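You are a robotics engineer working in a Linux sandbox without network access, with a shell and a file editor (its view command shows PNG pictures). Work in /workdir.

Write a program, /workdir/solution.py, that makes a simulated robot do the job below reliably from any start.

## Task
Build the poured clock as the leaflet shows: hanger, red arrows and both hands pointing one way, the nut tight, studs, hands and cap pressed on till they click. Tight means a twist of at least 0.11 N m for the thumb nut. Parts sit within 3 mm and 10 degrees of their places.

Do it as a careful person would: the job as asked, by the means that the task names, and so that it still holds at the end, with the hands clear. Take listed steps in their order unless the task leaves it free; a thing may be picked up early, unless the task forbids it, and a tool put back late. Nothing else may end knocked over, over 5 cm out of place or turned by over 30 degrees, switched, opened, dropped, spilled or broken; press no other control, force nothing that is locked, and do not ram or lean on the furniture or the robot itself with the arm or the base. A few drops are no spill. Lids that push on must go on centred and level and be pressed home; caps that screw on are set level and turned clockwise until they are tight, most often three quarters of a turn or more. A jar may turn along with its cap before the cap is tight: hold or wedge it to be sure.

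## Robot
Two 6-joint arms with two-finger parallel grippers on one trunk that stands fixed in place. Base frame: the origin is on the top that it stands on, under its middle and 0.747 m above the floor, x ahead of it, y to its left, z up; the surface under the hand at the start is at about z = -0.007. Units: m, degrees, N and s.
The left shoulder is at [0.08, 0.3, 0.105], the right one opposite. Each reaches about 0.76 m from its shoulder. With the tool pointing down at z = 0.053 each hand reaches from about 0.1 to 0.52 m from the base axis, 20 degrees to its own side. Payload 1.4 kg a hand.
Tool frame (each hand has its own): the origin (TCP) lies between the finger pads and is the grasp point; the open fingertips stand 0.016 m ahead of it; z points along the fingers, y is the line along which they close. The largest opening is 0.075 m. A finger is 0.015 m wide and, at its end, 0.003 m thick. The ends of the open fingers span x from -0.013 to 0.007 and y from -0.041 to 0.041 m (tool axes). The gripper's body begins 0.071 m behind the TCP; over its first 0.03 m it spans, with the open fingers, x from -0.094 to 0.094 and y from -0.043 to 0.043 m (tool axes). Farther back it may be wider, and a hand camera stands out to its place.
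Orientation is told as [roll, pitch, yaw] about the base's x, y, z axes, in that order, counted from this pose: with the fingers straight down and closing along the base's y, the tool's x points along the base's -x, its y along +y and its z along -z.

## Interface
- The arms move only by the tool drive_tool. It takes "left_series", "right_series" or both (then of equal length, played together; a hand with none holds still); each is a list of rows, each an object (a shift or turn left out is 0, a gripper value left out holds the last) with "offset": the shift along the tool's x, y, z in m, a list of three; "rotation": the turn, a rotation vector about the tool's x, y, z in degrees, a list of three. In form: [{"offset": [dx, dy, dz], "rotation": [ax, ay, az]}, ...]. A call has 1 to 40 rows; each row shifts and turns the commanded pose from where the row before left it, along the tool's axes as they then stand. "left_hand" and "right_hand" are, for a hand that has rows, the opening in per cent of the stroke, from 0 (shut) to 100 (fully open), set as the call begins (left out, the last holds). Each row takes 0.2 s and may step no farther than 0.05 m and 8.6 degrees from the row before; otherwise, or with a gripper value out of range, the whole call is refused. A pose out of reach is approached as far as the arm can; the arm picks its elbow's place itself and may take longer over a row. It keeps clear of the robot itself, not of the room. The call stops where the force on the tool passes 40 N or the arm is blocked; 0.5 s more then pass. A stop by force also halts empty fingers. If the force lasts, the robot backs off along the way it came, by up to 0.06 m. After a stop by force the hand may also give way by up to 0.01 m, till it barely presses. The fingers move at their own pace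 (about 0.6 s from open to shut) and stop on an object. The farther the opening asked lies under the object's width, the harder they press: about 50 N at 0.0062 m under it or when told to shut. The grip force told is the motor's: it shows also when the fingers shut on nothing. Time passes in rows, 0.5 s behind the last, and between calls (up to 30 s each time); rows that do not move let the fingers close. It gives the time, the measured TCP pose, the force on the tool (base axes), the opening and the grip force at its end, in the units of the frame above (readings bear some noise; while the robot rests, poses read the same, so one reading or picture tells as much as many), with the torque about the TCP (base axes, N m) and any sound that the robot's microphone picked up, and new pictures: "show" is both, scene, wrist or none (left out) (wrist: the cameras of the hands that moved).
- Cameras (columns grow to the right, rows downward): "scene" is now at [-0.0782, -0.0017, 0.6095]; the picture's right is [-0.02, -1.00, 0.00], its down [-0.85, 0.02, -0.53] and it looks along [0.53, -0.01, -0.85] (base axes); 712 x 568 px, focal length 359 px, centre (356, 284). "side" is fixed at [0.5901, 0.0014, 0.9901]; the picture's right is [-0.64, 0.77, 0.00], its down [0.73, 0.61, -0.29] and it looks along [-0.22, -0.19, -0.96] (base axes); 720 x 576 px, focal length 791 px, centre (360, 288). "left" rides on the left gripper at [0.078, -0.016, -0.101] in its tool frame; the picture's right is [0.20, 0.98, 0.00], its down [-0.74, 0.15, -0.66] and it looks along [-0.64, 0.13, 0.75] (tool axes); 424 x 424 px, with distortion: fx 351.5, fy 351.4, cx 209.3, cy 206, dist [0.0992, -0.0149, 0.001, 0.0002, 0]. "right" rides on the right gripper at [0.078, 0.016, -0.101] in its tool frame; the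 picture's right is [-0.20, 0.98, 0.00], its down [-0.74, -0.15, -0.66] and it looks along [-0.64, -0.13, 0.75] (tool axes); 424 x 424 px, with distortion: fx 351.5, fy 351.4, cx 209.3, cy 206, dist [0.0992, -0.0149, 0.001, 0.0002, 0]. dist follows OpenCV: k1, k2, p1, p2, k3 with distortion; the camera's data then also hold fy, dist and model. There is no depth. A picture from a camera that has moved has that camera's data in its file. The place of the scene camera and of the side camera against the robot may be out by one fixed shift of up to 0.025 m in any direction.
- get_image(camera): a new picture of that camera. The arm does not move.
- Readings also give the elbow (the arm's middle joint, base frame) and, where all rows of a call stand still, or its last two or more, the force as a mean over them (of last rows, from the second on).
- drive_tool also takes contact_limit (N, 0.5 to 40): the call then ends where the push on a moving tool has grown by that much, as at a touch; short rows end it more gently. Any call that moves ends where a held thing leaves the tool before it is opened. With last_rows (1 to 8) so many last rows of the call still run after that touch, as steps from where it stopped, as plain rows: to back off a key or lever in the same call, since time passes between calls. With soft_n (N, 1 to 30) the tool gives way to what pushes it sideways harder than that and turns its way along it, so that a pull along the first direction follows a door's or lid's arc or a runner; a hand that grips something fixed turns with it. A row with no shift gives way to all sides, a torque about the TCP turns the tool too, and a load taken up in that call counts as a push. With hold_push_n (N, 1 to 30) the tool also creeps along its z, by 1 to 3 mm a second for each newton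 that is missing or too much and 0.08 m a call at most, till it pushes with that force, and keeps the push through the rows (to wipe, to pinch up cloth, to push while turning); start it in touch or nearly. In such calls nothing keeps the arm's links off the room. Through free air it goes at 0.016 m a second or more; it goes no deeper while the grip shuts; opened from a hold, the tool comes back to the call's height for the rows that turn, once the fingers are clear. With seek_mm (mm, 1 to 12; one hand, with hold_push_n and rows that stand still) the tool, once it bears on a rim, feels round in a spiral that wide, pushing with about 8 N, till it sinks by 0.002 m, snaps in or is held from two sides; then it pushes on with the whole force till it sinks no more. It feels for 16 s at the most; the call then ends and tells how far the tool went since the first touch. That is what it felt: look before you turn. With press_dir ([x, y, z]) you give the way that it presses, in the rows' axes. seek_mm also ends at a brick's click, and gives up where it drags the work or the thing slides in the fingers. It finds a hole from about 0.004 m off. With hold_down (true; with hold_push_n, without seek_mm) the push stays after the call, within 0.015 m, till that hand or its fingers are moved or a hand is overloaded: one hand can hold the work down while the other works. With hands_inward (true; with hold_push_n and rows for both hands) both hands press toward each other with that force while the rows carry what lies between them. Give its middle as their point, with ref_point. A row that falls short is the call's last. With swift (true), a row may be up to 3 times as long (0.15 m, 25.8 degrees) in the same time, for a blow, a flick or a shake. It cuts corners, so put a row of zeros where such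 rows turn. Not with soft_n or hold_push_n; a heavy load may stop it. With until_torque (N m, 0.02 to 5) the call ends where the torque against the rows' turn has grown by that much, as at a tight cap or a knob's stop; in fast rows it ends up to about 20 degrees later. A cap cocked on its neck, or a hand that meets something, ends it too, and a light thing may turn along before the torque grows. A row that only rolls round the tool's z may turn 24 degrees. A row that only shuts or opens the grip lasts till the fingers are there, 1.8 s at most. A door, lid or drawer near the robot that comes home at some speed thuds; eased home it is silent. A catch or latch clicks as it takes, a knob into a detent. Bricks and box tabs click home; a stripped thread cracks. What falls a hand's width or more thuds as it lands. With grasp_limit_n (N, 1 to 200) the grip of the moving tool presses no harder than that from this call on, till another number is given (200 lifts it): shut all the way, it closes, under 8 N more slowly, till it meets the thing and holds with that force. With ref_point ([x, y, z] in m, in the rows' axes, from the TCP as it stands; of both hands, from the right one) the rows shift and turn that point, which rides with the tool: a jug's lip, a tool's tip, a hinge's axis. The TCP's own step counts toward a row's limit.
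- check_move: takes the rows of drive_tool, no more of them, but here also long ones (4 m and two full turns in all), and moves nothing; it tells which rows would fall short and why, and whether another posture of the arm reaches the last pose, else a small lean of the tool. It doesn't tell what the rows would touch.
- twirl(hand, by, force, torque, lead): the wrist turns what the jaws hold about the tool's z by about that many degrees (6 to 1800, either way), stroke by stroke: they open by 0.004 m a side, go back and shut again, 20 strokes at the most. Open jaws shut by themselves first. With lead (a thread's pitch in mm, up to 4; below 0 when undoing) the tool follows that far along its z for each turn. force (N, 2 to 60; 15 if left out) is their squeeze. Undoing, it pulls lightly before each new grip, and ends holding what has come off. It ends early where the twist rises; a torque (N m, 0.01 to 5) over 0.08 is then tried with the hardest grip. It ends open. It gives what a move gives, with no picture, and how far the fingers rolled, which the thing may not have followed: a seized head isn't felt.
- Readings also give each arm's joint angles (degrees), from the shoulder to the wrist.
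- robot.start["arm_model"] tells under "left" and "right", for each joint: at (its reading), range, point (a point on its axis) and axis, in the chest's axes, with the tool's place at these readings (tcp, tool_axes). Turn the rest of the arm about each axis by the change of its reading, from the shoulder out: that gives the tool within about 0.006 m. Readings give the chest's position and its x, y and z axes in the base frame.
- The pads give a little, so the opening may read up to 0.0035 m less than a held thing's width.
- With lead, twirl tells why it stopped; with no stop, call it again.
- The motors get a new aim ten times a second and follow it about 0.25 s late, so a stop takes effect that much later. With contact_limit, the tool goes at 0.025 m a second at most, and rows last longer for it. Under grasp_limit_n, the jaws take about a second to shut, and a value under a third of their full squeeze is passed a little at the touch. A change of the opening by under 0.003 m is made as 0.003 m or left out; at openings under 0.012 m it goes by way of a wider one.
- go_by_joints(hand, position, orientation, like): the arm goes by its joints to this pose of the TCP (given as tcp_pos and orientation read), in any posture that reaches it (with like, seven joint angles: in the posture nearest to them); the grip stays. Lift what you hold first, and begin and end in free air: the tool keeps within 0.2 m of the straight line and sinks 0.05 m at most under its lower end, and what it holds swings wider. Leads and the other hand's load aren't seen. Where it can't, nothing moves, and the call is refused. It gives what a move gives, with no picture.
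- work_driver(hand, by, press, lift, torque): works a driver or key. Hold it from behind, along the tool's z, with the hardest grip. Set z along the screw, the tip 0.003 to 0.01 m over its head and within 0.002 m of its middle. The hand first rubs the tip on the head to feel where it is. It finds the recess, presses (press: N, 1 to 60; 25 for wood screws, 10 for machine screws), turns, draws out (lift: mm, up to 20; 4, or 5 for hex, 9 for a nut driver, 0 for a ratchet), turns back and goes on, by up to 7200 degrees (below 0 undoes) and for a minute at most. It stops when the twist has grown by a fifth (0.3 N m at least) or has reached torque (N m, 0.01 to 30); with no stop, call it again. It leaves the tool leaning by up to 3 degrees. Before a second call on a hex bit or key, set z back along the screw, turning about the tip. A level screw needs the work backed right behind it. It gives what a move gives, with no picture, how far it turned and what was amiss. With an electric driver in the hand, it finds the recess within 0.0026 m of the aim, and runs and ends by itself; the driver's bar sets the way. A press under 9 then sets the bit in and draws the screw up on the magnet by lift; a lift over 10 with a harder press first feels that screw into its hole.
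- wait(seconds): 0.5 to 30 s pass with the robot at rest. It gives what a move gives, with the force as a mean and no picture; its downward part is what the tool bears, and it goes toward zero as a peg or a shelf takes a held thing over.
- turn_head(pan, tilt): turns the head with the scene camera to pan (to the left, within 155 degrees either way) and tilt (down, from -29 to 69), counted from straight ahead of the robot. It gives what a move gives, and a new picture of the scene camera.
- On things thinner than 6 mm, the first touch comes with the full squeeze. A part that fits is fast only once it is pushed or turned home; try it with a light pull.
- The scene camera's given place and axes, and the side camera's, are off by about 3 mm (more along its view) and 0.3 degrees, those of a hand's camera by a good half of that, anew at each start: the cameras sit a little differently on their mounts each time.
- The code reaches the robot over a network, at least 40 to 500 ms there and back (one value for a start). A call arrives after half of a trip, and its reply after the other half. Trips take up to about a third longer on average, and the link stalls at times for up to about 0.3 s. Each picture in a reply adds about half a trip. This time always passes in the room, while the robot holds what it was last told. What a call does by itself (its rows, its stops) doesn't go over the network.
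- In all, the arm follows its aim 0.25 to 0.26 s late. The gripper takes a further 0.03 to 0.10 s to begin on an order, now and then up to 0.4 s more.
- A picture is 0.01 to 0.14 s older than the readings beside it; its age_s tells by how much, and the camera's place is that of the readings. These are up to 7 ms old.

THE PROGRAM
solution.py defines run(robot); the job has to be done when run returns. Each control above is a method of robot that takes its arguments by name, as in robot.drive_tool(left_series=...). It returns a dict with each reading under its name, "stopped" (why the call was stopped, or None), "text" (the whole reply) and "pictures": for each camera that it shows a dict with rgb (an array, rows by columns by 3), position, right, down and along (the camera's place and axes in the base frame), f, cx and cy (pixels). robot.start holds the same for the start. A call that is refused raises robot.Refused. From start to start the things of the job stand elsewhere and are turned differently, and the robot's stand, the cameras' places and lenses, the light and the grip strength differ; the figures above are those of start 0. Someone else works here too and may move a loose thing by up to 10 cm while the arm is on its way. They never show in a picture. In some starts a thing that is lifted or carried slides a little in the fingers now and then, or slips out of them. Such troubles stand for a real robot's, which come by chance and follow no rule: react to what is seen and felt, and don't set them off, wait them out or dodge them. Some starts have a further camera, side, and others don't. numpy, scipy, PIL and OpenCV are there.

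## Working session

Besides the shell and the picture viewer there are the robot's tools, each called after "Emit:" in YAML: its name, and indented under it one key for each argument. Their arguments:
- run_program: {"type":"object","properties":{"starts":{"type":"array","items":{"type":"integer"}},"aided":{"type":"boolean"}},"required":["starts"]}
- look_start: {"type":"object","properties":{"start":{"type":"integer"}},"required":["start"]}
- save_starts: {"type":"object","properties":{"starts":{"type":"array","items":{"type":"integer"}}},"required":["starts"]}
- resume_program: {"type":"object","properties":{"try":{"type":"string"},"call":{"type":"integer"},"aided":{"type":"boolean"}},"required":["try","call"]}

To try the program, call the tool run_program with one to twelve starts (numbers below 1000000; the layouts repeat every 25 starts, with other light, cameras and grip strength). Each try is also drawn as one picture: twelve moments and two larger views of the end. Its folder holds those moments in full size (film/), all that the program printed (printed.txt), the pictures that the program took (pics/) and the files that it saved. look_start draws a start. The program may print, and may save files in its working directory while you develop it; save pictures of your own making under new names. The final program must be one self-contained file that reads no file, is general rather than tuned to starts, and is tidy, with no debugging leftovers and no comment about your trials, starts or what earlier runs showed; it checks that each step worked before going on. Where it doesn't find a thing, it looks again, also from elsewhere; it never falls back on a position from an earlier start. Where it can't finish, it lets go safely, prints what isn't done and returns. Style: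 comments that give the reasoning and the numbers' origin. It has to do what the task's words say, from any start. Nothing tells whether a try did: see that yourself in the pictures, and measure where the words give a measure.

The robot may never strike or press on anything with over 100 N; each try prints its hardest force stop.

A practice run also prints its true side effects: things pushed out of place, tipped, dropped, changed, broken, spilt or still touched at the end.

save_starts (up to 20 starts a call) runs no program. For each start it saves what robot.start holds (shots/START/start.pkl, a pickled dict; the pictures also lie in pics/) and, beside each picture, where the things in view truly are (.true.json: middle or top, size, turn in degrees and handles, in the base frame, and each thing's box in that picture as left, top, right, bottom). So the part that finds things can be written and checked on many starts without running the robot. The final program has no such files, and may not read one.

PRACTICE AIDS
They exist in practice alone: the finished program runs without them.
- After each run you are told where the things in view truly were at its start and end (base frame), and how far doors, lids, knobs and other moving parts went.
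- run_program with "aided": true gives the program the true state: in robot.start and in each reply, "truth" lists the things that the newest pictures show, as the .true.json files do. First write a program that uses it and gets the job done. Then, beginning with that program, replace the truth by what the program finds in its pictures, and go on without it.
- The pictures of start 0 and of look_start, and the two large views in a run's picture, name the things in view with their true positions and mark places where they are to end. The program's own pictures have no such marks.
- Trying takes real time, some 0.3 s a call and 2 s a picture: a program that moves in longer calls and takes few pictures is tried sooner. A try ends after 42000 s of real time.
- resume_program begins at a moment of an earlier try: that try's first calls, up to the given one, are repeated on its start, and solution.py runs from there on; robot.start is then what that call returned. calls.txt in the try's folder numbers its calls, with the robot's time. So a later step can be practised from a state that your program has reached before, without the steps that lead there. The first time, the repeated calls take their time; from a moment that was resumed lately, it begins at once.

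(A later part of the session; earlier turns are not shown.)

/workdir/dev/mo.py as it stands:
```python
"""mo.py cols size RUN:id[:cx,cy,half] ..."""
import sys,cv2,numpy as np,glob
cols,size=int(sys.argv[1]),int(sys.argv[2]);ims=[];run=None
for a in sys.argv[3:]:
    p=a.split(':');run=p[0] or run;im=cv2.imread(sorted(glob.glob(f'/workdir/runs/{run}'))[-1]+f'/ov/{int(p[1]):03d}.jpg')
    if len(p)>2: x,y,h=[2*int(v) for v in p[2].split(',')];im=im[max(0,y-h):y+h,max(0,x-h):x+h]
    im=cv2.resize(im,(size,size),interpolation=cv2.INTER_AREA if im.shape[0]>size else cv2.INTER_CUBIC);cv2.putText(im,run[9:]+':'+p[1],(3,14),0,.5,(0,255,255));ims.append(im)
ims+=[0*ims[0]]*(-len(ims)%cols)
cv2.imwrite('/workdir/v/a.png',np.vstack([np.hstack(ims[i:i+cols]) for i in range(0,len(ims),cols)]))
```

Emit:
run_program:
  starts: [153,154,152,150,140,145,131,132]
  aided: true

```text
start 153: the program ran to its end; ended at 935 s after 594 calls; force stops 0; side effects: none; picture: runs/091_start153/film.png
truly, at the start (base frame, m): clock holder middle [0.32, -0.21, 0.016], turned -42.0 degrees; clock movement middle [0.096, -0.11, 0.028], turned 154.0 degrees; steel hanger middle [0.549, -0.205, 0.018], turned -52.0 degrees; rubber washer middle [0.44, -0.291, 0.019], turned -142.0 degrees; poured dial middle [0.206, -0.007, 0.037], turned -69.0 degrees; steel washer middle [0.471, -0.331, 0.018], turned -142.0 degrees; thumb nut middle [0.502, -0.37, 0.021], turned -142.0 degrees; hour stud middle [0.58, -0.136, 0.006], turned -84.0 degrees; hour stud middle [0.484, -0.109, 0.006], turned 158.0 degrees; hour stud middle [0.677, -0.195, 0.006], turned 171.0 degrees; hour stud middle [0.481, -0.435, 0.006], turned 32.0 degrees; hour hand middle [0.603, -0.246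, 0.021], turned 128.0 degrees; minute hand middle [0.623, -0.293, 0.021], turned 128.0 degrees; parts board middle [0.544, -0.286, 0.012], turned -52.0 degrees; wooden puck middle [0.206, -0.007, 0.017], turned -109.0 degrees; leaflet middle [0.553, 0.095, 0.132], turned -38.0 degrees
truly, at the end (base frame, m): clock holder middle [0.32, -0.21, 0.016], turned -42.0 degrees; clock movement middle [0.311, -0.22, 0.04], turned -42.0 degrees; steel hanger middle [0.327, -0.202, 0.029], turned -41.0 degrees; rubber washer middle [0.311, -0.22, 0.031], turned -126.0 degrees; poured dial middle [0.311, -0.22, 0.035], turned -43.0 degrees; steel washer middle [0.311, -0.22, 0.038], turned -129.0 degrees; thumb nut middle [0.311, -0.22, 0.043], turned -113.0 degrees; hour stud middle [0.353, -0.176, 0.04], turned -97.0 degrees; hour stud middle [0.355, -0.261, 0.04], turned 145.0 degrees; hour stud middle [0.268, -0.178, 0.04], turned 157.0 degrees; hour stud middle [0.27, -0.263, 0.04], turned 7.0 degrees; hour hand middle [0.322, -0.208, 0.053], turned -41.0 degrees; minute hand middle [0.332, -0.198, 0.06], turned -42.0 degrees; red cap middle [0.311, -0.22, 0.069], turned -104.0 degrees
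The clock is built.

start 154: the program ran to its end; ended at 1110 s after 730 calls; force stops 0; side effects: none; picture: runs/091_start154/film.png
truly, at the start (base frame, m): clock holder middle [0.547, -0.199, 0.011], turned -141.0 degrees; clock movement middle [0.417, -0.461, 0.023], turned -109.0 degrees; steel hanger middle [0.633, -0.351, 0.013], turned -44.0 degrees; rubber washer middle [0.537, -0.452, 0.014], turned -134.0 degrees; poured dial middle [0.293, -0.057, 0.032], turned -72.0 degrees; steel washer middle [0.573, -0.486, 0.013], turned -134.0 degrees; thumb nut middle [0.609, -0.521, 0.016], turned -134.0 degrees; hour stud middle [0.738, -0.337, 0.001], turned 80.0 degrees; hour stud middle [0.49, -0.368, 0.001], turned -20.0 degrees; hour stud middle [0.675, -0.299, 0.001], turned -28.0 degrees; hour hand middle [0.693, -0.383, 0.015], turned 136.0 degrees; minute hand middle [0.719, -0.428, 0.015], turned 136.0 degrees; red cap middle [0.226, -0.342, 0.0], turned -151.0 degrees; wooden puck middle [0.293, -0.057, 0.012], turned -112.0 degrees; leaflet middle [0.661, 0.003, 0.127], turned -52.0 degrees
truly, at the end (base frame, m): clock holder middle [0.547, -0.199, 0.011], turned -141.0 degrees; clock movement middle [0.539, -0.189, 0.035], turned -141.0 degrees; steel hanger middle [0.554, -0.208, 0.024], turned -142.0 degrees; rubber washer middle [0.539, -0.189, 0.026], turned -114.0 degrees; poured dial middle [0.538, -0.189, 0.03], turned -144.0 degrees; steel washer middle [0.539, -0.189, 0.033], turned -109.0 degrees; thumb nut middle [0.539, -0.189, 0.038], turned -116.0 degrees; hour stud middle [0.49, -0.224, 0.034], turned 114.0 degrees; hour stud middle [0.504, -0.14, 0.034], turned 5.0 degrees; hour stud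 middle [0.587, -0.154, 0.034], turned -43.0 degrees; hour hand middle [0.549, -0.202, 0.048], turned -140.0 degrees; minute hand middle [0.558, -0.212, 0.055], turned -140.0 degrees; red cap middle [0.539, -0.189, 0.064], turned -101.0 degrees
The clock is built.

start 152: the program ran to its end; ended at 1169 s after 648 calls; force stops 0; side effects: none; picture: runs/091_start152/film.png
truly, at the start (base frame, m): clock holder middle [0.427, 0.157, 0.009], turned -171.0 degrees; clock movement middle [0.168, 0.162, 0.021], turned -47.0 degrees; steel hanger middle [0.454, -0.034, 0.011], turned -79.0 degrees; rubber washer middle [0.318, -0.06, 0.012], turned -169.0 degrees; poured dial middle [0.372, 0.362, 0.03], turned -127.0 degrees; steel washer middle [0.327, -0.109, 0.011], turned -169.0 degrees; thumb nut middle [0.337, -0.159, 0.014], turned -169.0 degrees; hour stud middle [0.164, 0.044, -0.001], turned 60.0 degrees; hour stud middle [0.278, 0.028, -0.001], turned -88.0 degrees; hour stud middle [0.563, -0.126, -0.001], turned 179.0 degrees; hour stud middle [0.423, 0.029, -0.001], turned 87.0 degrees; hour hand middle [0.484, -0.095, 0.014], turned 101.0 degrees; minute hand middle [0.48, -0.146, 0.014], turned 101.0 degrees; red cap middle [0.282, 0.157, -0.002], turned -28.0 degrees; wooden puck middle [0.372, 0.362, 0.01], turned -167.0 degrees; parts board middle [0.413, -0.103, 0.005], turned -79.0 degrees
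truly, at the end (base frame, m): clock holder middle [0.427, 0.157, 0.009], turned -171.0 degrees; clock movement middle [0.424, 0.169, 0.033], turned -170.0 degrees; steel hanger middle [0.43, 0.146, 0.022], turned -169.0 degrees; rubber washer middle [0.424, 0.169, 0.024], turned -130.0 degrees; poured dial middle [0.424, 0.169, 0.028], turned -167.0 degrees; steel washer middle [0.424, 0.169, 0.031], turned -132.0 degrees; thumb nut middle [0.424, 0.169, 0.036], turned -138.0 degrees; hour stud middle [0.437, 0.111, 0.033], turned 104.0 degrees; hour stud middle [0.41, 0.228, 0.033], turned -54.0 degrees; hour stud middle [0.482, 0.183, 0.033], turned 174.0 degrees; hour stud middle [0.365, 0.156, 0.033], turned 101.0 degrees; hour hand middle [0.427, 0.153, 0.046], turned -170.0 degrees; minute hand middle [0.429, 0.139, 0.053], turned -171.0 degrees; red cap middle [0.424, 0.169, 0.062], turned -20.0 degrees; wooden puck middle [0.372, 0.362, 0.01], turned -167.0 degrees
The clock is built.

start 150: the program ran to its end; ended at 1257 s after 680 calls; force stops 3, the hardest at 46 N; side effects: none; picture: runs/091_start150/film.png
truly, at the start (base frame, m): clock holder middle [0.371, 0.011, 0.015], turned -53.0 degrees; clock movement middle [0.315, -0.196, 0.027], turned -53.0 degrees; steel hanger middle [0.57, -0.124, 0.018], turned -48.0 degrees; rubber washer middle [0.467, -0.217, 0.018], turned -138.0 degrees; poured dial middle [0.213, -0.055, 0.036], turned -116.0 degrees; steel washer middle [0.5, -0.254, 0.018], turned -138.0 degrees; thumb nut middle [0.534, -0.291, 0.021], turned -138.0 degrees; hour stud middle [0.638, -0.319, 0.006], turned 139.0 degrees; hour stud middle [0.446, -0.341, 0.006], turned 168.0 degrees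; hour stud middle [0.555, -0.325, 0.014], turned 13.0 degrees; hour stud middle [0.401, -0.176, 0.006], turned 38.0 degrees; hour hand middle [0.627, -0.16, 0.02], turned 132.0 degrees; minute hand middle [0.65, -0.207, 0.02], turned 132.0 degrees; red cap middle [0.269, -0.144, 0.005], turned -133.0 degrees; parts board middle [0.57, -0.205, 0.011], turned -48.0 degrees; wooden puck middle [0.213, -0.055, 0.016], turned -156.0 degrees
truly, at the end (base frame, m): clock holder middle [0.371, 0.011, 0.015], turned -53.0 degrees; clock movement middle [0.361, 0.003, 0.039], turned -53.0 degrees; steel hanger middle [0.38, 0.018, 0.028], turned -51.0 degrees; rubber washer middle [0.36, 0.003, 0.031], turned -110.0 degrees; poured dial middle [0.36, 0.003, 0.035], turned -56.0 degrees; steel washer middle [0.36, 0.003, 0.038], turned -103.0 degrees; thumb nut middle [0.361, 0.003, 0.043], turned -97.0 degrees; hour stud middle [0.41, 0.037, 0.039], turned -176.0 degrees; hour stud middle [0.394, -0.046, 0.039], turned -149.0 degrees; hour stud middle [0.326, 0.053, 0.039], turned 67.0 degrees; hour stud middle [0.311, -0.031, 0.039], turned 63.0 degrees; hour hand middle [0.374, 0.013, 0.053], turned -53.0 degrees; minute hand middle [0.385, 0.021, 0.06], turned -54.0 degrees; red cap middle [0.361, 0.003, 0.069], turned -16.0 degrees; wooden puck middle [0.213, -0.054, 0.016], turned -156.0 degrees
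the left arm stopped: stopped in row 18 (left hand): the force on the tool passed its limit at 40 N (the readings are from after the stop); the commanded pose is now the measured one
The clock is built.

start 140: the program ran to its end; ended at 1385 s after 847 calls; force stops 0; side effects: none; picture: runs/091_start140/film.png
truly, at the start (base frame, m): clock holder middle [0.455, -0.176, 0.013], turned -131.0 degrees; clock movement middle [0.313, -0.241, 0.025], turned -136.0 degrees; steel hanger middle [0.608, -0.267, 0.016], turned -38.0 degrees; rubber washer middle [0.522, -0.377, 0.016], turned -128.0 degrees; poured dial middle [0.26, 0.018, 0.034], turned -64.0 degrees; steel washer middle [0.562, -0.408, 0.016], turned -128.0 degrees; thumb nut middle [0.601, -0.438, 0.019], turned -128.0 degrees; hour stud middle [0.752, -0.44, 0.004], turned -51.0 degrees; hour stud middle [0.625, -0.486, 0.012], turned 173.0 degrees; hour stud middle [0.667, -0.493, 0.004], turned -32.0 degrees; hour hand middle [0.67, -0.293, 0.018], turned 142.0 degrees; minute hand middle [0.701, -0.335, 0.018], turned 142.0 degrees; red cap middle [0.187, -0.229, 0.003], turned -34.0 degrees; wooden puck middle [0.26, 0.018, 0.014], turned -104.0 degrees; leaflet middle [0.641, -0.028, 0.13], turned -39.0 degrees
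truly, at the end (base frame, m): clock holder middle [0.455, -0.176, 0.013], turned -131.0 degrees; clock movement middle [0.445, -0.168, 0.037], turned -131.0 degrees; steel hanger middle [0.463, -0.185, 0.026], turned -133.0 degrees; rubber washer middle [0.445, -0.168, 0.029], turned -106.0 degrees; poured dial middle [0.445, -0.169, 0.032], turned -135.0 degrees; steel washer middle [0.445, -0.168, 0.036], turned -102.0 degrees; thumb nut middle [0.445, -0.168, 0.041], turned -106.0 degrees; hour stud middle [0.402, -0.126, 0.037], turned -158.0 degrees; hour stud middle [0.402, -0.211, 0.037], turned -152.0 degrees; hour stud middle [0.487, -0.126, 0.037], turned -47.0 degrees; hour stud middle [0.487, -0.211, 0.037], turned -64.0 degrees; hour hand middle [0.457, -0.179, 0.051], turned -132.0 degrees; minute hand middle [0.467, -0.189, 0.058], turned -132.0 degrees; red cap middle [0.445, -0.168, 0.067], turned -14.0 degrees
the right arm stopped: stopped in row 19 (right hand): the held thing left the tool; the commanded pose is now the measured one
the stud has left the fingers
The clock is built.

start 145: the program ran to its end; ended at 992 s after 591 calls; force stops 0; side effects: none; picture: runs/091_start145/film.png
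truly, at the start (base frame, m): clock holder middle [0.445, 0.048, 0.007], turned -85.0 degrees; clock movement middle [0.215, 0.31, 0.019], turned 117.0 degrees; steel hanger middle [0.43, -0.136, 0.009], turned -89.0 degrees; rubber washer middle [0.291, -0.139, 0.01], turned -179.0 degrees; poured dial middle [0.435, 0.314, 0.028], turned -117.0 degrees; steel washer middle [0.292, -0.189, 0.009], turned -179.0 degrees; thumb nut middle [0.292, -0.239, 0.013], turned -179.0 degrees; hour stud middle [0.536, -0.093, -0.003], turned -60.0 degrees; hour stud middle [0.372, 0.165, -0.003], turned 157.0 degrees; hour stud middle [0.411, -0.319, -0.003], turned -106.0 degrees; hour stud middle [0.493, -0.118, -0.003], turned 91.0 degrees; hour hand middle [0.449, -0.201, 0.012], turned 91.0 degrees; minute hand middle [0.435, -0.251, 0.012], turned 91.0 degrees; red cap middle [0.272, 0.162, -0.003], turned 64.0 degrees; wooden puck middle [0.435, 0.314, 0.008], turned -157.0 degrees; parts board middle [0.377, -0.197, 0.003], turned -89.0 degrees
truly, at the end (base frame, m): clock holder middle [0.445, 0.048, 0.007], turned -85.0 degrees; clock movement middle [0.433, 0.047, 0.031], turned -86.0 degrees; steel hanger middle [0.457, 0.047, 0.02], turned -88.0 degrees; rubber washer middle [0.433, 0.046, 0.022], turned -159.0 degrees; poured dial middle [0.432, 0.046, 0.026], turned -90.0 degrees; steel washer middle [0.433, 0.046, 0.029], turned -166.0 degrees; thumb nut middle [0.433, 0.047, 0.034], turned -156.0 degrees; hour stud middle [0.372, 0.046, 0.031], turned -38.0 degrees; hour stud middle [0.432, 0.106, 0.031], turned 149.0 degrees; hour stud middle [0.432, -0.014, 0.031], turned -75.0 degrees; hour stud middle [0.492, 0.046, 0.031], turned 112.0 degrees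; hour hand middle [0.449, 0.047, 0.045], turned -87.0 degrees; minute hand middle [0.463, 0.049, 0.051], turned -86.0 degrees; red cap middle [0.433, 0.047, 0.061], turned 170.0 degrees; wooden puck middle [0.435, 0.314, 0.008], turned -157.0 degrees; parts board middle [0.377, -0.197, 0.003], turned -89.0 degrees
The clock is built.

start 131: the program ran to its end; ended at 990 s after 650 calls; force stops 0; side effects: none; picture: runs/091_start131/film.png
truly, at the start (base frame, m): clock holder middle [0.374, -0.222, 0.011], turned -104.0 degrees; clock movement middle [0.147, -0.108, 0.023], turned -165.0 degrees; steel hanger middle [0.361, -0.406, 0.013], turned -86.0 degrees; rubber washer middle [0.222, -0.416, 0.014], turned -176.0 degrees; poured dial middle [0.411, 0.094, 0.032], turned -151.0 degrees; steel washer middle [0.226, -0.465, 0.014], turned -176.0 degrees; thumb nut middle [0.229, -0.515, 0.017], turned -176.0 degrees; hour stud middle [0.476, -0.092, 0.002], turned 31.0 degrees; hour stud middle [0.501, -0.398, 0.002], turned -65.0 degrees; hour stud middle [0.153, -0.184, 0.002], turned 38.0 degrees; hour stud middle [0.262, -0.468, 0.01], turned 173.0 degrees; hour hand middle [0.383, -0.469, 0.016], turned 94.0 degrees; minute hand middle [0.373, -0.52, 0.016], turned 94.0 degrees; red cap middle [0.415, -0.076, 0.001], turned -137.0 degrees; parts board middle [0.311, -0.469, 0.007], turned -86.0 degrees
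truly, at the end (base frame, m): clock holder middle [0.374, -0.222, 0.011], turned -104.0 degrees; clock movement middle [0.362, -0.218, 0.035], turned -104.0 degrees; steel hanger middle [0.385, -0.223, 0.024], turned -102.0 degrees; rubber washer middle [0.362, -0.219, 0.026], turned -127.0 degrees; poured dial middle [0.361, -0.218, 0.03], turned -105.0 degrees; steel washer middle [0.362, -0.219, 0.034], turned -114.0 degrees; thumb nut middle [0.362, -0.218, 0.038], turned -121.0 degrees; hour stud middle [0.346, -0.276, 0.035], turned -4.0 degrees; hour stud middle [0.377, -0.16, 0.035], turned -31.0 degrees; hour stud middle [0.303, -0.203, 0.035], turned 23.0 degrees; hour stud middle [0.419, -0.234, 0.035], turned -161.0 degrees; hour hand middle [0.378, -0.222, 0.049], turned -104.0 degrees; minute hand middle [0.391, -0.225, 0.055], turned -103.0 degrees; red cap middle [0.362, -0.218, 0.065], turned -150.0 degrees; parts board middle [0.311, -0.469, 0.007], turned -86.0 degrees; wooden puck middle [0.411, 0.094, 0.012], turned 169.0 degrees
the movement is not seen where it should be
The clock is built.

start 132: the program ran to its end; ended at 1020 s after 695 calls; force stops 0; side effects: none; picture: runs/091_start132/film.png
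truly, at the start (base frame, m): clock holder middle [0.285, 0.092, 0.009], turned 177.0 degrees; clock movement middle [0.093, 0.16, 0.021], turned -157.0 degrees; steel hanger middle [0.328, -0.096, 0.011], turned -87.0 degrees; rubber washer middle [0.189, -0.103, 0.012], turned -177.0 degrees; poured dial middle [0.227, 0.303, 0.03], turned -174.0 degrees; steel washer middle [0.191, -0.153, 0.011], turned -177.0 degrees; thumb nut middle [0.194, -0.203, 0.015], turned -177.0 degrees; hour stud middle [0.126, -0.055, -0.001], turned -33.0 degrees; hour stud middle [0.14, -0.17, -0.001], turned 3.0 degrees; hour stud middle [0.423, -0.05, -0.001], turned -26.0 degrees; hour stud middle [0.197, -0.283, -0.001], turned -30.0 degrees; hour hand middle [0.349, -0.16, 0.014], turned 93.0 degrees; minute hand middle [0.337, -0.21, 0.014], turned 93.0 degrees; red cap middle [0.093, -0.097, -0.001], turned -157.0 degrees; leaflet middle [0.561, 0.184, 0.125], turned -92.0 degrees; wooden puck middle [0.227, 0.303, 0.01], turned 146.0 degrees
truly, at the end (base frame, m): clock holder middle [0.285, 0.092, 0.009], turned 177.0 degrees; clock movement middle [0.286, 0.104, 0.033], turned 177.0 degrees; steel hanger middle [0.286, 0.081, 0.022], turned 178.0 degrees; rubber washer middle [0.287, 0.104, 0.024], turned -156.0 degrees; poured dial middle [0.287, 0.103, 0.028], turned 175.0 degrees; steel washer middle [0.286, 0.104, 0.031], turned -145.0 degrees; thumb nut middle [0.286, 0.104, 0.036], turned -169.0 degrees; hour stud middle [0.292, 0.163, 0.033], turned 32.0 degrees; hour stud middle [0.281, 0.043, 0.033], turned 108.0 degrees; hour stud middle [0.227, 0.108, 0.033], turned -41.0 degrees; hour stud middle [0.346, 0.098, 0.033], turned -64.0 degrees; hour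 hand middle [0.286, 0.088, 0.047], turned 178.0 degrees; minute hand middle [0.285, 0.074, 0.053], turned 178.0 degrees; red cap middle [0.286, 0.104, 0.063], turned -169.0 degrees; wooden puck middle [0.228, 0.303, 0.01], turned 146.0 degrees; parts board middle [0.276, -0.158, 0.005], turned -87.0 degrees
The clock is built.
```

```bash
cd /workdir/runs; grep -B14 -A14 "TROUBLE" 091_start150/log.txt | cut -c1-190; echo; grep -B12 -A3 "TROUBLE" 091_start140/log.txt | cut -c1-170; echo; grep -B1 "== put stud" 091_start154/log.txt | grep TRUE | cut -c1-120
```

```text
   TRUE stud [394. -45.  39.] z [33. 46.] yaw -149.0 tilt 0 | est [398.4 -46.5  39. ] yaw 43.9 tilt 0.1
== put stud call 438 real 1639s cpu 43s
  c439 r 3r at [401.4 -46.8  92.6] lag [-0.9  0.2 -1. ] F [0. 0. 0.] op 37.2 {'right_hand': 49.60000000000001}  {'stops so far': '2, the hardest at 46 N'}
  c440 r 11r at [402.6 -48.6 154.6] lag [ 0.3  0.4 -0.9] F [2. 1. 1.] op 37.2   {'stops so far': '2, the hardest at 46 N'}
  c441 r 3r at [419.3 -36.1 155. ] lag [1.2 0.5 0. ] F [-0. -0.  1.] op 37.2   {'stops so far': '2, the hardest at 46 N'}
  c442 r 5r at [345.3 -44.2 146.6] lag [-1.3 -0.5  0.9] F [1. 1. 1.] op 75.2 {'right_hand': 100.0}  {'stops so far': '2, the hardest at 46 N'}
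   p161:  dial(288 0.93 0.9 m0.6) hold(113 0.83 0.5 m0.4) thum(71 0.94 0.9 m0.2) stud(31 0.97 0.9 m1.1) stud(30 0.77 0.6 m1.2) move!(19 0.47 0.5 m0.4)
  c444 r 11r at [646.5 -98.7 120.3] lag [ 2.9  1.9 -1.1] F [-2. -1. -2.] op 75.2 {'right_hand': 100.0}  {'stops so far': '2, the hardest at 46 N'}
   p162: 
  c446 r 18r at [705.  -28.8  95.3] lag [ 16.4   1.1 -11.3] F [-11.  -6.   4.] op 75.2 {'right_hand': 100.0}  {'stops so far': '2, the hardest at 46 N'}
   p163: 
  c449 r 19r at [ 260.8 -275.6  353.2] lag [  9.5 -27.   28.5] F [ 1. -1.  1.] op 75.2   {'stops so far': '2, the hardest at 46 N'}
  route crowding 1.2 rows 16.9
  c451 l 19r at [669.3  72.3 195.8] lag [  -7.7   45.  -142.7] F [-1. -2. -1.] op 74.8 {'left_hand': 100.0} stopped in row 18 (left hand): the force on the tool passed its limit at 40 N (the
TROUBLE the left arm stopped: stopped in row 18 (left hand): the force on the tool passed its limit at 40 N (the readings are from after the stop); the commanded pose is now the measured one
== trouble call 451 real 1665s cpu 45s
  c452 l 3r at [668.2  72.6 197.2] lag [ 1.1 -0.3 -1.4] F [-1. -1. -0.] op 74.8 {'left_hand': 100.0}  {'stops so far': '3, the hardest at 46 N'}
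  c453 l 11r at [665.6  78.  257.8] lag [ 3.3 -5.8 -1.6] F [-3.  1. -2.] op 75.2   {'stops so far': '3, the hardest at 46 N'}
  c454 l 13r at [310.9  56.5 146.4] lag [-0.7 -4.6 -6.6] F [-1.  1. -2.] op 75.2 {'left_hand': 100.0}  {'stops so far': '3, the hardest at 46 N'}
   p164:  dial(344 0.97 0.9 m0.6) boar(279 0.97 0.9 m0.7) hold(148 0.81 0.5 m1.3) thum(66 0.97 0.9 m0.4) minu(44 0.98 0.9 m0.5) hour(39 0.90 0.8 m0.4) stud(32 1.00 0.7 m0.5) stud(23 0.96 0.6
  c457 l 11r at [269.7 301.1 401.6] lag [1.  2.8 2. ] F [-1. -3.  1.] op 75.2   {'stops so far': '3, the hardest at 46 N'}
  c459 r 15r at [ 553.4 -319.9   45.3] lag [ -2.  -16.1  17.3] F [-3.  1. -1.] op 75.2 {'right_hand': 100.0}  {'stops so far': '3, the hardest at 46 N'}
   p165:  boar(104 0.93 0.8 m1.3) stud(38 0.97 0.9 m0.6)=2.60 stud!(42 0.52 1.0 m2.6) stud!(46 0.39 0.9 m1.0) stud!(44 0.43 0.8 m1.1) stud(43 0.67 0.9 m2.6)=2.24 stud(40 0.97 0.9 m1.3)=2.55 
  c461 r 12r at [ 552.4 -329.8   42.1] lag [ 4.7  0.2 -0.9] F [-1. -0. -0.] op 75.2 {'right_hand': 100.0}  {'stops so far': '3, the hardest at 46 N'}
   p166:  boar(43 0.93 0.5 m1.1) stud(50 0.96 1.0 m0.3)=2.77 stud!(48 0.48 0.8 m1.7) stud!(53 0.38 0.9 m2.2) stud!(43 0.40 1.0 m4.1) stud!(41 0.63 1.0 m2.7) stud!(45 0.62 1.0 m3.4) stud!(48 
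   TRUE stud [ 555. -325.   14.] z [ 7. 21.] yaw 13.0 tilt 0 | est [ 558.1 -327.8   12.9] yaw -0.0 tilt 0.0
plan stud right lean 20 way 0 tip 0 cost 1.0 pick 0.5 2 stations
  c463 r 17r at [ 555.4 -328.5   59.9] lag [ 3.8 -0.7 -0.2] F [-1.  1. -1.] op 31.6 {'right_hand': 41.333333333333336}  {'stops so far': '3, the hardest at 46 N'}
   p167:  boar(214 0.86 0.9 m1.2) stud(41 1.00 0.9 m0.8) stud(32 1.00 1.0 m0.7) minu(32 0.94 0.9 m1.3)

   p174:  stud(47 0.96 0.8 m0.9) boar(24 0.79 0.5 m1.4)
   miss [-1.53  0.9   0.48]
  c461 r 3r at [ 750.1 -436.7   15.4] lag [ -5.7  -0.7 -13.4] F [-8.  2.  2.] op 22.5   
  c462 r 3r at [ 749.5 -438.5   14.9] lag [ -4.5   2.2 -10.7] F [ 7. -1.  0.] op 13.5 {'grasp_limit_n': 15, 'right_hand': 0.0}  
  c463 r 3r at [ 749.8 -436.6   14.3] lag [ -4.7   0.6 -10.1] F [ 1. -1.  1.] op 13.5 {'right_hand': 0.0}  
  c464 r 5r at [ 747.5 -436.5   26.4] lag [ 2.  -1.1 10.2] F [-1. -1. -1.] op 13.5   
   p175:  stud(49 0.94 0.8 m0.9)
   in hand [-0.44  1.74  2.54  0.15  0.23  0.09]
   TRUE stud [ 750. -439.   15.] z [ 8. 22.] yaw -50.0 tilt 2 | est [ 754.  -436.5   13.7] yaw -0.1 tilt 1.2
== held stud call 465 real 1440s cpu 57s
plan stud left lean 40 way 0 tip 0 cost inf pick inf 21 stations
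  c466 r 22r at [ 334.1 -107.3   79.6] lag [-53.    1.2 -47.9] F [2. 0. 1.] op 0.0  stopped in row 19 (right hand): the held thing left the tool; the commanded pose is no
TROUBLE the right arm stopped: stopped in row 19 (right hand): the held thing left the tool; the commanded pose is now the measured one
== trouble call 466 real 1450s cpu 59s
  c467 r 3r at [ 334.2 -107.4   79.5] lag [-0.1  0.1  0.1] F [ 0. -0. -0.] op 12.0 {'right_hand': 16.0}  
  c468 r 11r at [ 334.2 -107.5  139.6] lag [ 0.5 -0.1  3.6] F [-0. -0. -1.] op 12.0   

   TRUE stud [181.  13.   1.] z [-6.  8.] yaw 169.0 tilt 0 | est [181.1  13.7   1.5] yaw 0.0 tilt 0.1
   TRUE stud [ 491. -224.   34.] z [28. 41.] yaw 114.0 tilt 0 | est [ 491.2 -222.3   35.3] yaw -55.0 tilt 0.2
   TRUE stud [ 505. -140.   34.] z [28. 41.] yaw 5.0 tilt 0 | est [ 504.5 -137.7   35.5] yaw 25.7 tilt 0.1
   TRUE stud [ 574. -237.   34.] z [28. 41.] yaw 54.0 tilt 0 | est [ 574.1 -235.4   35.4] yaw 36.1 tilt 0.1
   TRUE stud [ 587. -154.   34.] z [28. 41.] yaw -43.0 tilt 0 | est [ 586.8 -151.7   35.5] yaw -14.6 tilt 0.1
```

```bash
cd /workdir/runs; awk '/== surveyed/{exit} {print}' 091_start150/log.txt | grep -v "^    \|^  File\|^$" | cut -c1-200 | head -70; cd ../dev; ./E mo.py 2 800 091_start150:5 :7 :162 :163
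```

```text
   p1:  fing(183 0.97 0.5 m1.3)
  c3 l 9r at [268.2 299.1 384.9] lag [-2.6  1.3  2.5] F [-0.  1. -4.] op 24.4 {'left_hand': 32.0}  
   p2:  fing(190 0.95 0.5 m0.5)
   p3:  fing(181 0.94 0.5 m1.5)
  c7 r 9r at [ 265.3 -301.3  387. ] lag [ 0.2 -0.8  0.4] F [-0.  0.  2.] op 24.4 {'right_hand': 32.0}  
   p4:  fing(190 0.95 0.5 m1.1)
   p5:  hold(244 0.92 0.9 m0.8)=3.40 hold(246 0.61 0.7 m0.6)=2.39 hold(237 0.60 0.6 m0.9)=2.27 hold(238 0.58 0.6 m0.9)=2.26 boar(238 0.96 0.9 m0.4)=3.41 boar(244 0.86 0.9 m0.4)=2.58 boar!(287 0.47 0.7
   p6:  leaf(225 0.76 0.7 m4.1)=2.44 leaf(130 0.62 0.9 m1.5)=2.44 leaf!(45 0.27 -0.2 m0.7) leaf!(30 0.23 0.5 m0.2)
  c13 l 13r at [314.2  43.4 129.3] lag [-0.7 -3.6 -1.4] F [-1.  1. -1.] op 75.2 {'left_hand': 100.0}  
   p7:  hold(414 0.95 0.9 m3.4) boar(267 0.96 0.9 m0.9) dial(37 1.00 0.8 m0.7) hang(58 0.91 0.1 m0.4) minu(48 0.98 0.9 m1.7) hour(39 0.92 0.9 m1.3)
  c16 l 8r at [173.8 -21.9 165.7] lag [-2.   2.5 -0. ] F [ 2. -0.  1.] op 75.2 {'left_hand': 100.0}  
   p8:  dial(362 0.97 0.9 m0.9) hold(295 0.95 0.9 m1.2) boar(208 0.94 0.9 m0.4) move(68 0.97 0.9 m1.2) hang(49 0.90 0.0 m0.6) hour(33 0.91 0.8 m0.4) minu(27 0.96 0.7 m0.5)
  c19 l 7r at [ 301.9 -121.1  124.4] lag [ 0.7 -0.1 -3.4] F [ 1. -0.  1.] op 75.2 {'left_hand': 100.0}  
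   p9:  boar(238 0.95 0.8 m1.3) move(172 0.99 1.0 m0.6) hold(67 0.84 0.7 m1.5) dial(48 0.81 0.8 m1.1) dial(50 0.84 0.8 m0.3) thum(40 0.90 0.6 m0.4) rubb(34 0.94 0.6 m0.1) stee(28 0.75 0.1 m0.1)
  c22 l 16r at [280.9 300.7 403.6] lag [-4.3  3.1 -1.8] F [-0. -1.  1.] op 75.2   
  c24 r 14r at [325.3 -22.2 131.8] lag [ 0.  -0.1 -1.2] F [-2. -1. -0.] op 74.8 {'right_hand': 100.0}  
   p10:  hold(411 0.95 1.0 m3.4) boar(29 1.00 0.7 m0.8)
  c26 r 14r at [ 515.6 -197.1  128. ] lag [ 2.7  0.3 -1. ] F [-2. -1. -1.] op 74.8 {'right_hand': 100.0}  
   p11:  boar(405 0.86 0.8 m1.7) hang(110 0.93 0.8 m0.7) hour(78 0.99 1.0 m1.0) rubb(83 0.93 1.0 m0.5) stee(58 0.86 0.3 m1.0) minu(58 1.00 0.9 m1.5)
  c29 r 25r at [ 213.8 -109.3  166.6] lag [-0.1 -1.9 -0.3] F [0. 1. 1.] op 74.8 {'right_hand': 100.0}  
   p12:  dial(361 0.90 0.9 m1.7) hold(217 0.98 0.7 m1.7)
  c32 r 16r at [ 263.1 -208.6  131.2] lag [-1.   0.3 -1.8] F [1. 1. 0.] op 74.8 {'right_hand': 100.0}  
   p13:  boar(418 0.94 0.8 m1.2) move(166 0.89 1.0 m0.5) dial(81 0.84 0.8 m0.6) hang(56 0.79 0.2 m0.2) hang(58 0.84 0.2 m0.3) minu(50 0.90 0.8 m0.4) hour(34 0.91 0.9 m0.4) rubb(33 0.85 0.7 m0.4) hold!
specks [(np.float64(0.4), 'stud', array([838.,  87.,   6.])), (np.float64(0.3), 'stud', array([759., 161.,   6.])), (np.float64(0.4), 'stud', array([668., 164.,   6.])), (np.float64(0.1), 'cap', array
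  c34 r 7r at [ 407.2 -177.1   55.4] lag [ 2.4  0.2 -0.2] F [-2. -1. -1.] op 74.8 {'right_hand': 100.0}  
   p14:  boar(264 0.94 0.9 m1.2) hang(62 0.94 0.2 m1.0) hold(39 0.72 0.5 m0.8) hold!(46 0.54 0.5 m2.7) stud(36 0.94 0.8 m0.3)=2.63 stud(41 0.78 0.9 m0.6)=2.28 stud(42 0.74 0.8 m1.7)=2.21 stud!(46 0.39
  c36 r 14r at [ 400.8 -178.5   34.1] lag [-0.1 -0.4 -2.1] F [0. 0. 1.] op 74.8 {'right_hand': 100.0}  
   p15:  boar(190 0.87 0.7 m1.2) rubb(48 0.90 0.7 m1.4) thum!(40 0.78 -0.0 m1.5) thum!(40 0.85 -0.0 m1.7) stee!(34 0.68 0.1 m0.8) stee!(34 0.59 0.1 m0.9) move!(34 0.44 0.8 m3.1) move!(34 0.59 0.8 m1.7
   TRUE stud [ 401. -176.    6.] z [-1. 13.] yaw 38.0 tilt 0 | est [ 403.4 -176.4    5.5] yaw 0.0 tilt 0.1
  c38 r 11r at [ 454.2 -346.7   56.6] lag [ 0.4 -0.5 -1.6] F [ 3. -0.  1.] op 74.8 {'right_hand': 100.0}  
   p16:  boar(59 0.93 0.7 m0.8) stee(26 0.92 0.7 m2.6) stud(40 0.97 0.9 m0.5)=2.63 stud!(44 0.66 0.9 m1.2) stud!(46 0.48 0.8 m0.7) stud!(43 0.35 0.8 m1.4) stud!(42 0.40 0.8 m0.7) stud!(43 0.65 0.9 m2.
  c40 r 12r at [ 445.8 -344.3   34.1] lag [0.1 0.3 1.6] F [2. 0. 0.] op 74.8 {'right_hand': 100.0}  
   p17:  boar(18 1.00 0.5 m0.9) stud(52 1.00 0.9 m1.6)=2.79 stud!(43 0.40 0.9 m2.1) stud!(48 0.46 0.8 m2.3) stud!(48 0.50 0.8 m2.2) stud!(42 0.52 1.0 m1.9) stud!(40 0.53 1.0 m1.8) stud!(42 0.43 1.0 m2
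   TRUE stud [ 446. -341.    6.] z [-1. 13.] yaw 168.0 tilt 0 | est [ 448.  -343.2    5.6] yaw 0.0 tilt 0.0
  c43 r 12r at [ 275.  -301.   383.5] lag [-2.6 -0.4  1.1] F [ 1.  1. -0.] op 74.8   
  route crowding 0.4 rows 19.1
  c45 l 22r at [644.5 147.3 223.8] lag [  13.8    6.1 -150.7] F [-22.  -4.  20.] op 74.0 {'left_hand': 100.0}  
   p18: 
  route crowding 1.5 rows 24.5
  c47 l 27r at [626.9  49.2 151. ] lag [   6.7  106.2 -105.8] F [-7. -0. -0.] op 74.8 {'left_hand': 100.0} stopped in row 24 (left hand): the force on the tool passed its limit at 43 N (the readings a
  route crowding 0.7 rows 3.8
  c48 l 6r at [635.8  43.8 162.6] lag [ 23.3  63.4 -76.2] F [-13.  -5.  13.] op 73.6 {'left_hand': 100.0}  {'stops so far': '1, the hardest at 43 N'}
   p19: 
  route crowding 0.9 rows 16.4
  c51 l 17r at [290.5 262.4 386.1] lag [-19.2  29.1  14. ] F [1. 0. 2.] op 75.2   {'stops so far': '1, the hardest at 43 N'}
  c53 r 19r at [ 628.  -321.2   56.4] lag [-1.4  4.3 -2.8] F [-2. -0. -2.] op 74.8 {'right_hand': 100.0}  {'stops so far': '1, the hardest at 43 N'}
   p20:  boar(355 0.88 0.9 m0.7) hour(73 0.75 1.0 m1.8) hour(76 0.89 1.0 m0.5)* minu(61 0.97 0.9 m1.9) stud(36 0.94 1.0 m0.4)=2.79 stud!(38 0.32 0.8 m1.6) stud!(40 0.55 1.0 m1.9) stud(42 0.76 1.0 m0.8
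  c55 r 29r at [ 639.3 -322.7   33.4] lag [0.4 0.9 0.6] F [ 1. -1.  0.] op 74.8 {'right_hand': 100.0}  {'stops so far': '1, the hardest at 43 N'}
   p21:  boar(46 0.94 0.7 m1.1) stud(54 1.00 1.0 m0.3)=2.83 stud!(46 0.50 1.0 m3.8) stud!(47 0.45 0.9 m2.4) stud!(48 0.40 0.9 m2.1) stud!(39 0.46 1.0 m3.9) stud!(40 0.57 1.0 m2.6) stud!(44 0.43 1.0 m3
   TRUE stud [ 638. -319.    6.] z [-1. 13.] yaw 139.0 tilt 0 | est [ 641.4 -322.5    5.5] yaw 0.0 tilt 0.0
  c58 r 15r at [ 276.2 -301.7  382.8] lag [-3.2  0.3 -1.3] F [0. 1. 0.] op 74.8   {'stops so far': '1, the hardest at 43 N'}
  c60 l 16r at [512.2 241.  154.8] lag [ 18.2 -67.3 -97.3] F [ 1. -1.  5.] op 75.2 {'left_hand': 100.0} stopped in row 15 (left hand): the force on the tool passed its limit at 46 N (the readings are 
   TRUE holder [371.  11.  15.] z [-1. 32.] yaw -53.0 tilt 0 | est [375.4  10.1  15. ] yaw -53.6 tilt 0.1
   TRUE dial [213. -55.  36.] z [34. 39.] yaw -116.0 tilt 0 | est [216.7 -54.8  36.4] yaw -116.3 tilt 0.1
   TRUE movement [ 315. -196.   27.] z [-1. 56.] yaw -53.0 tilt 0 | est [ 318.5 -197.1   27.1] yaw -53.1 tilt 0.0
```

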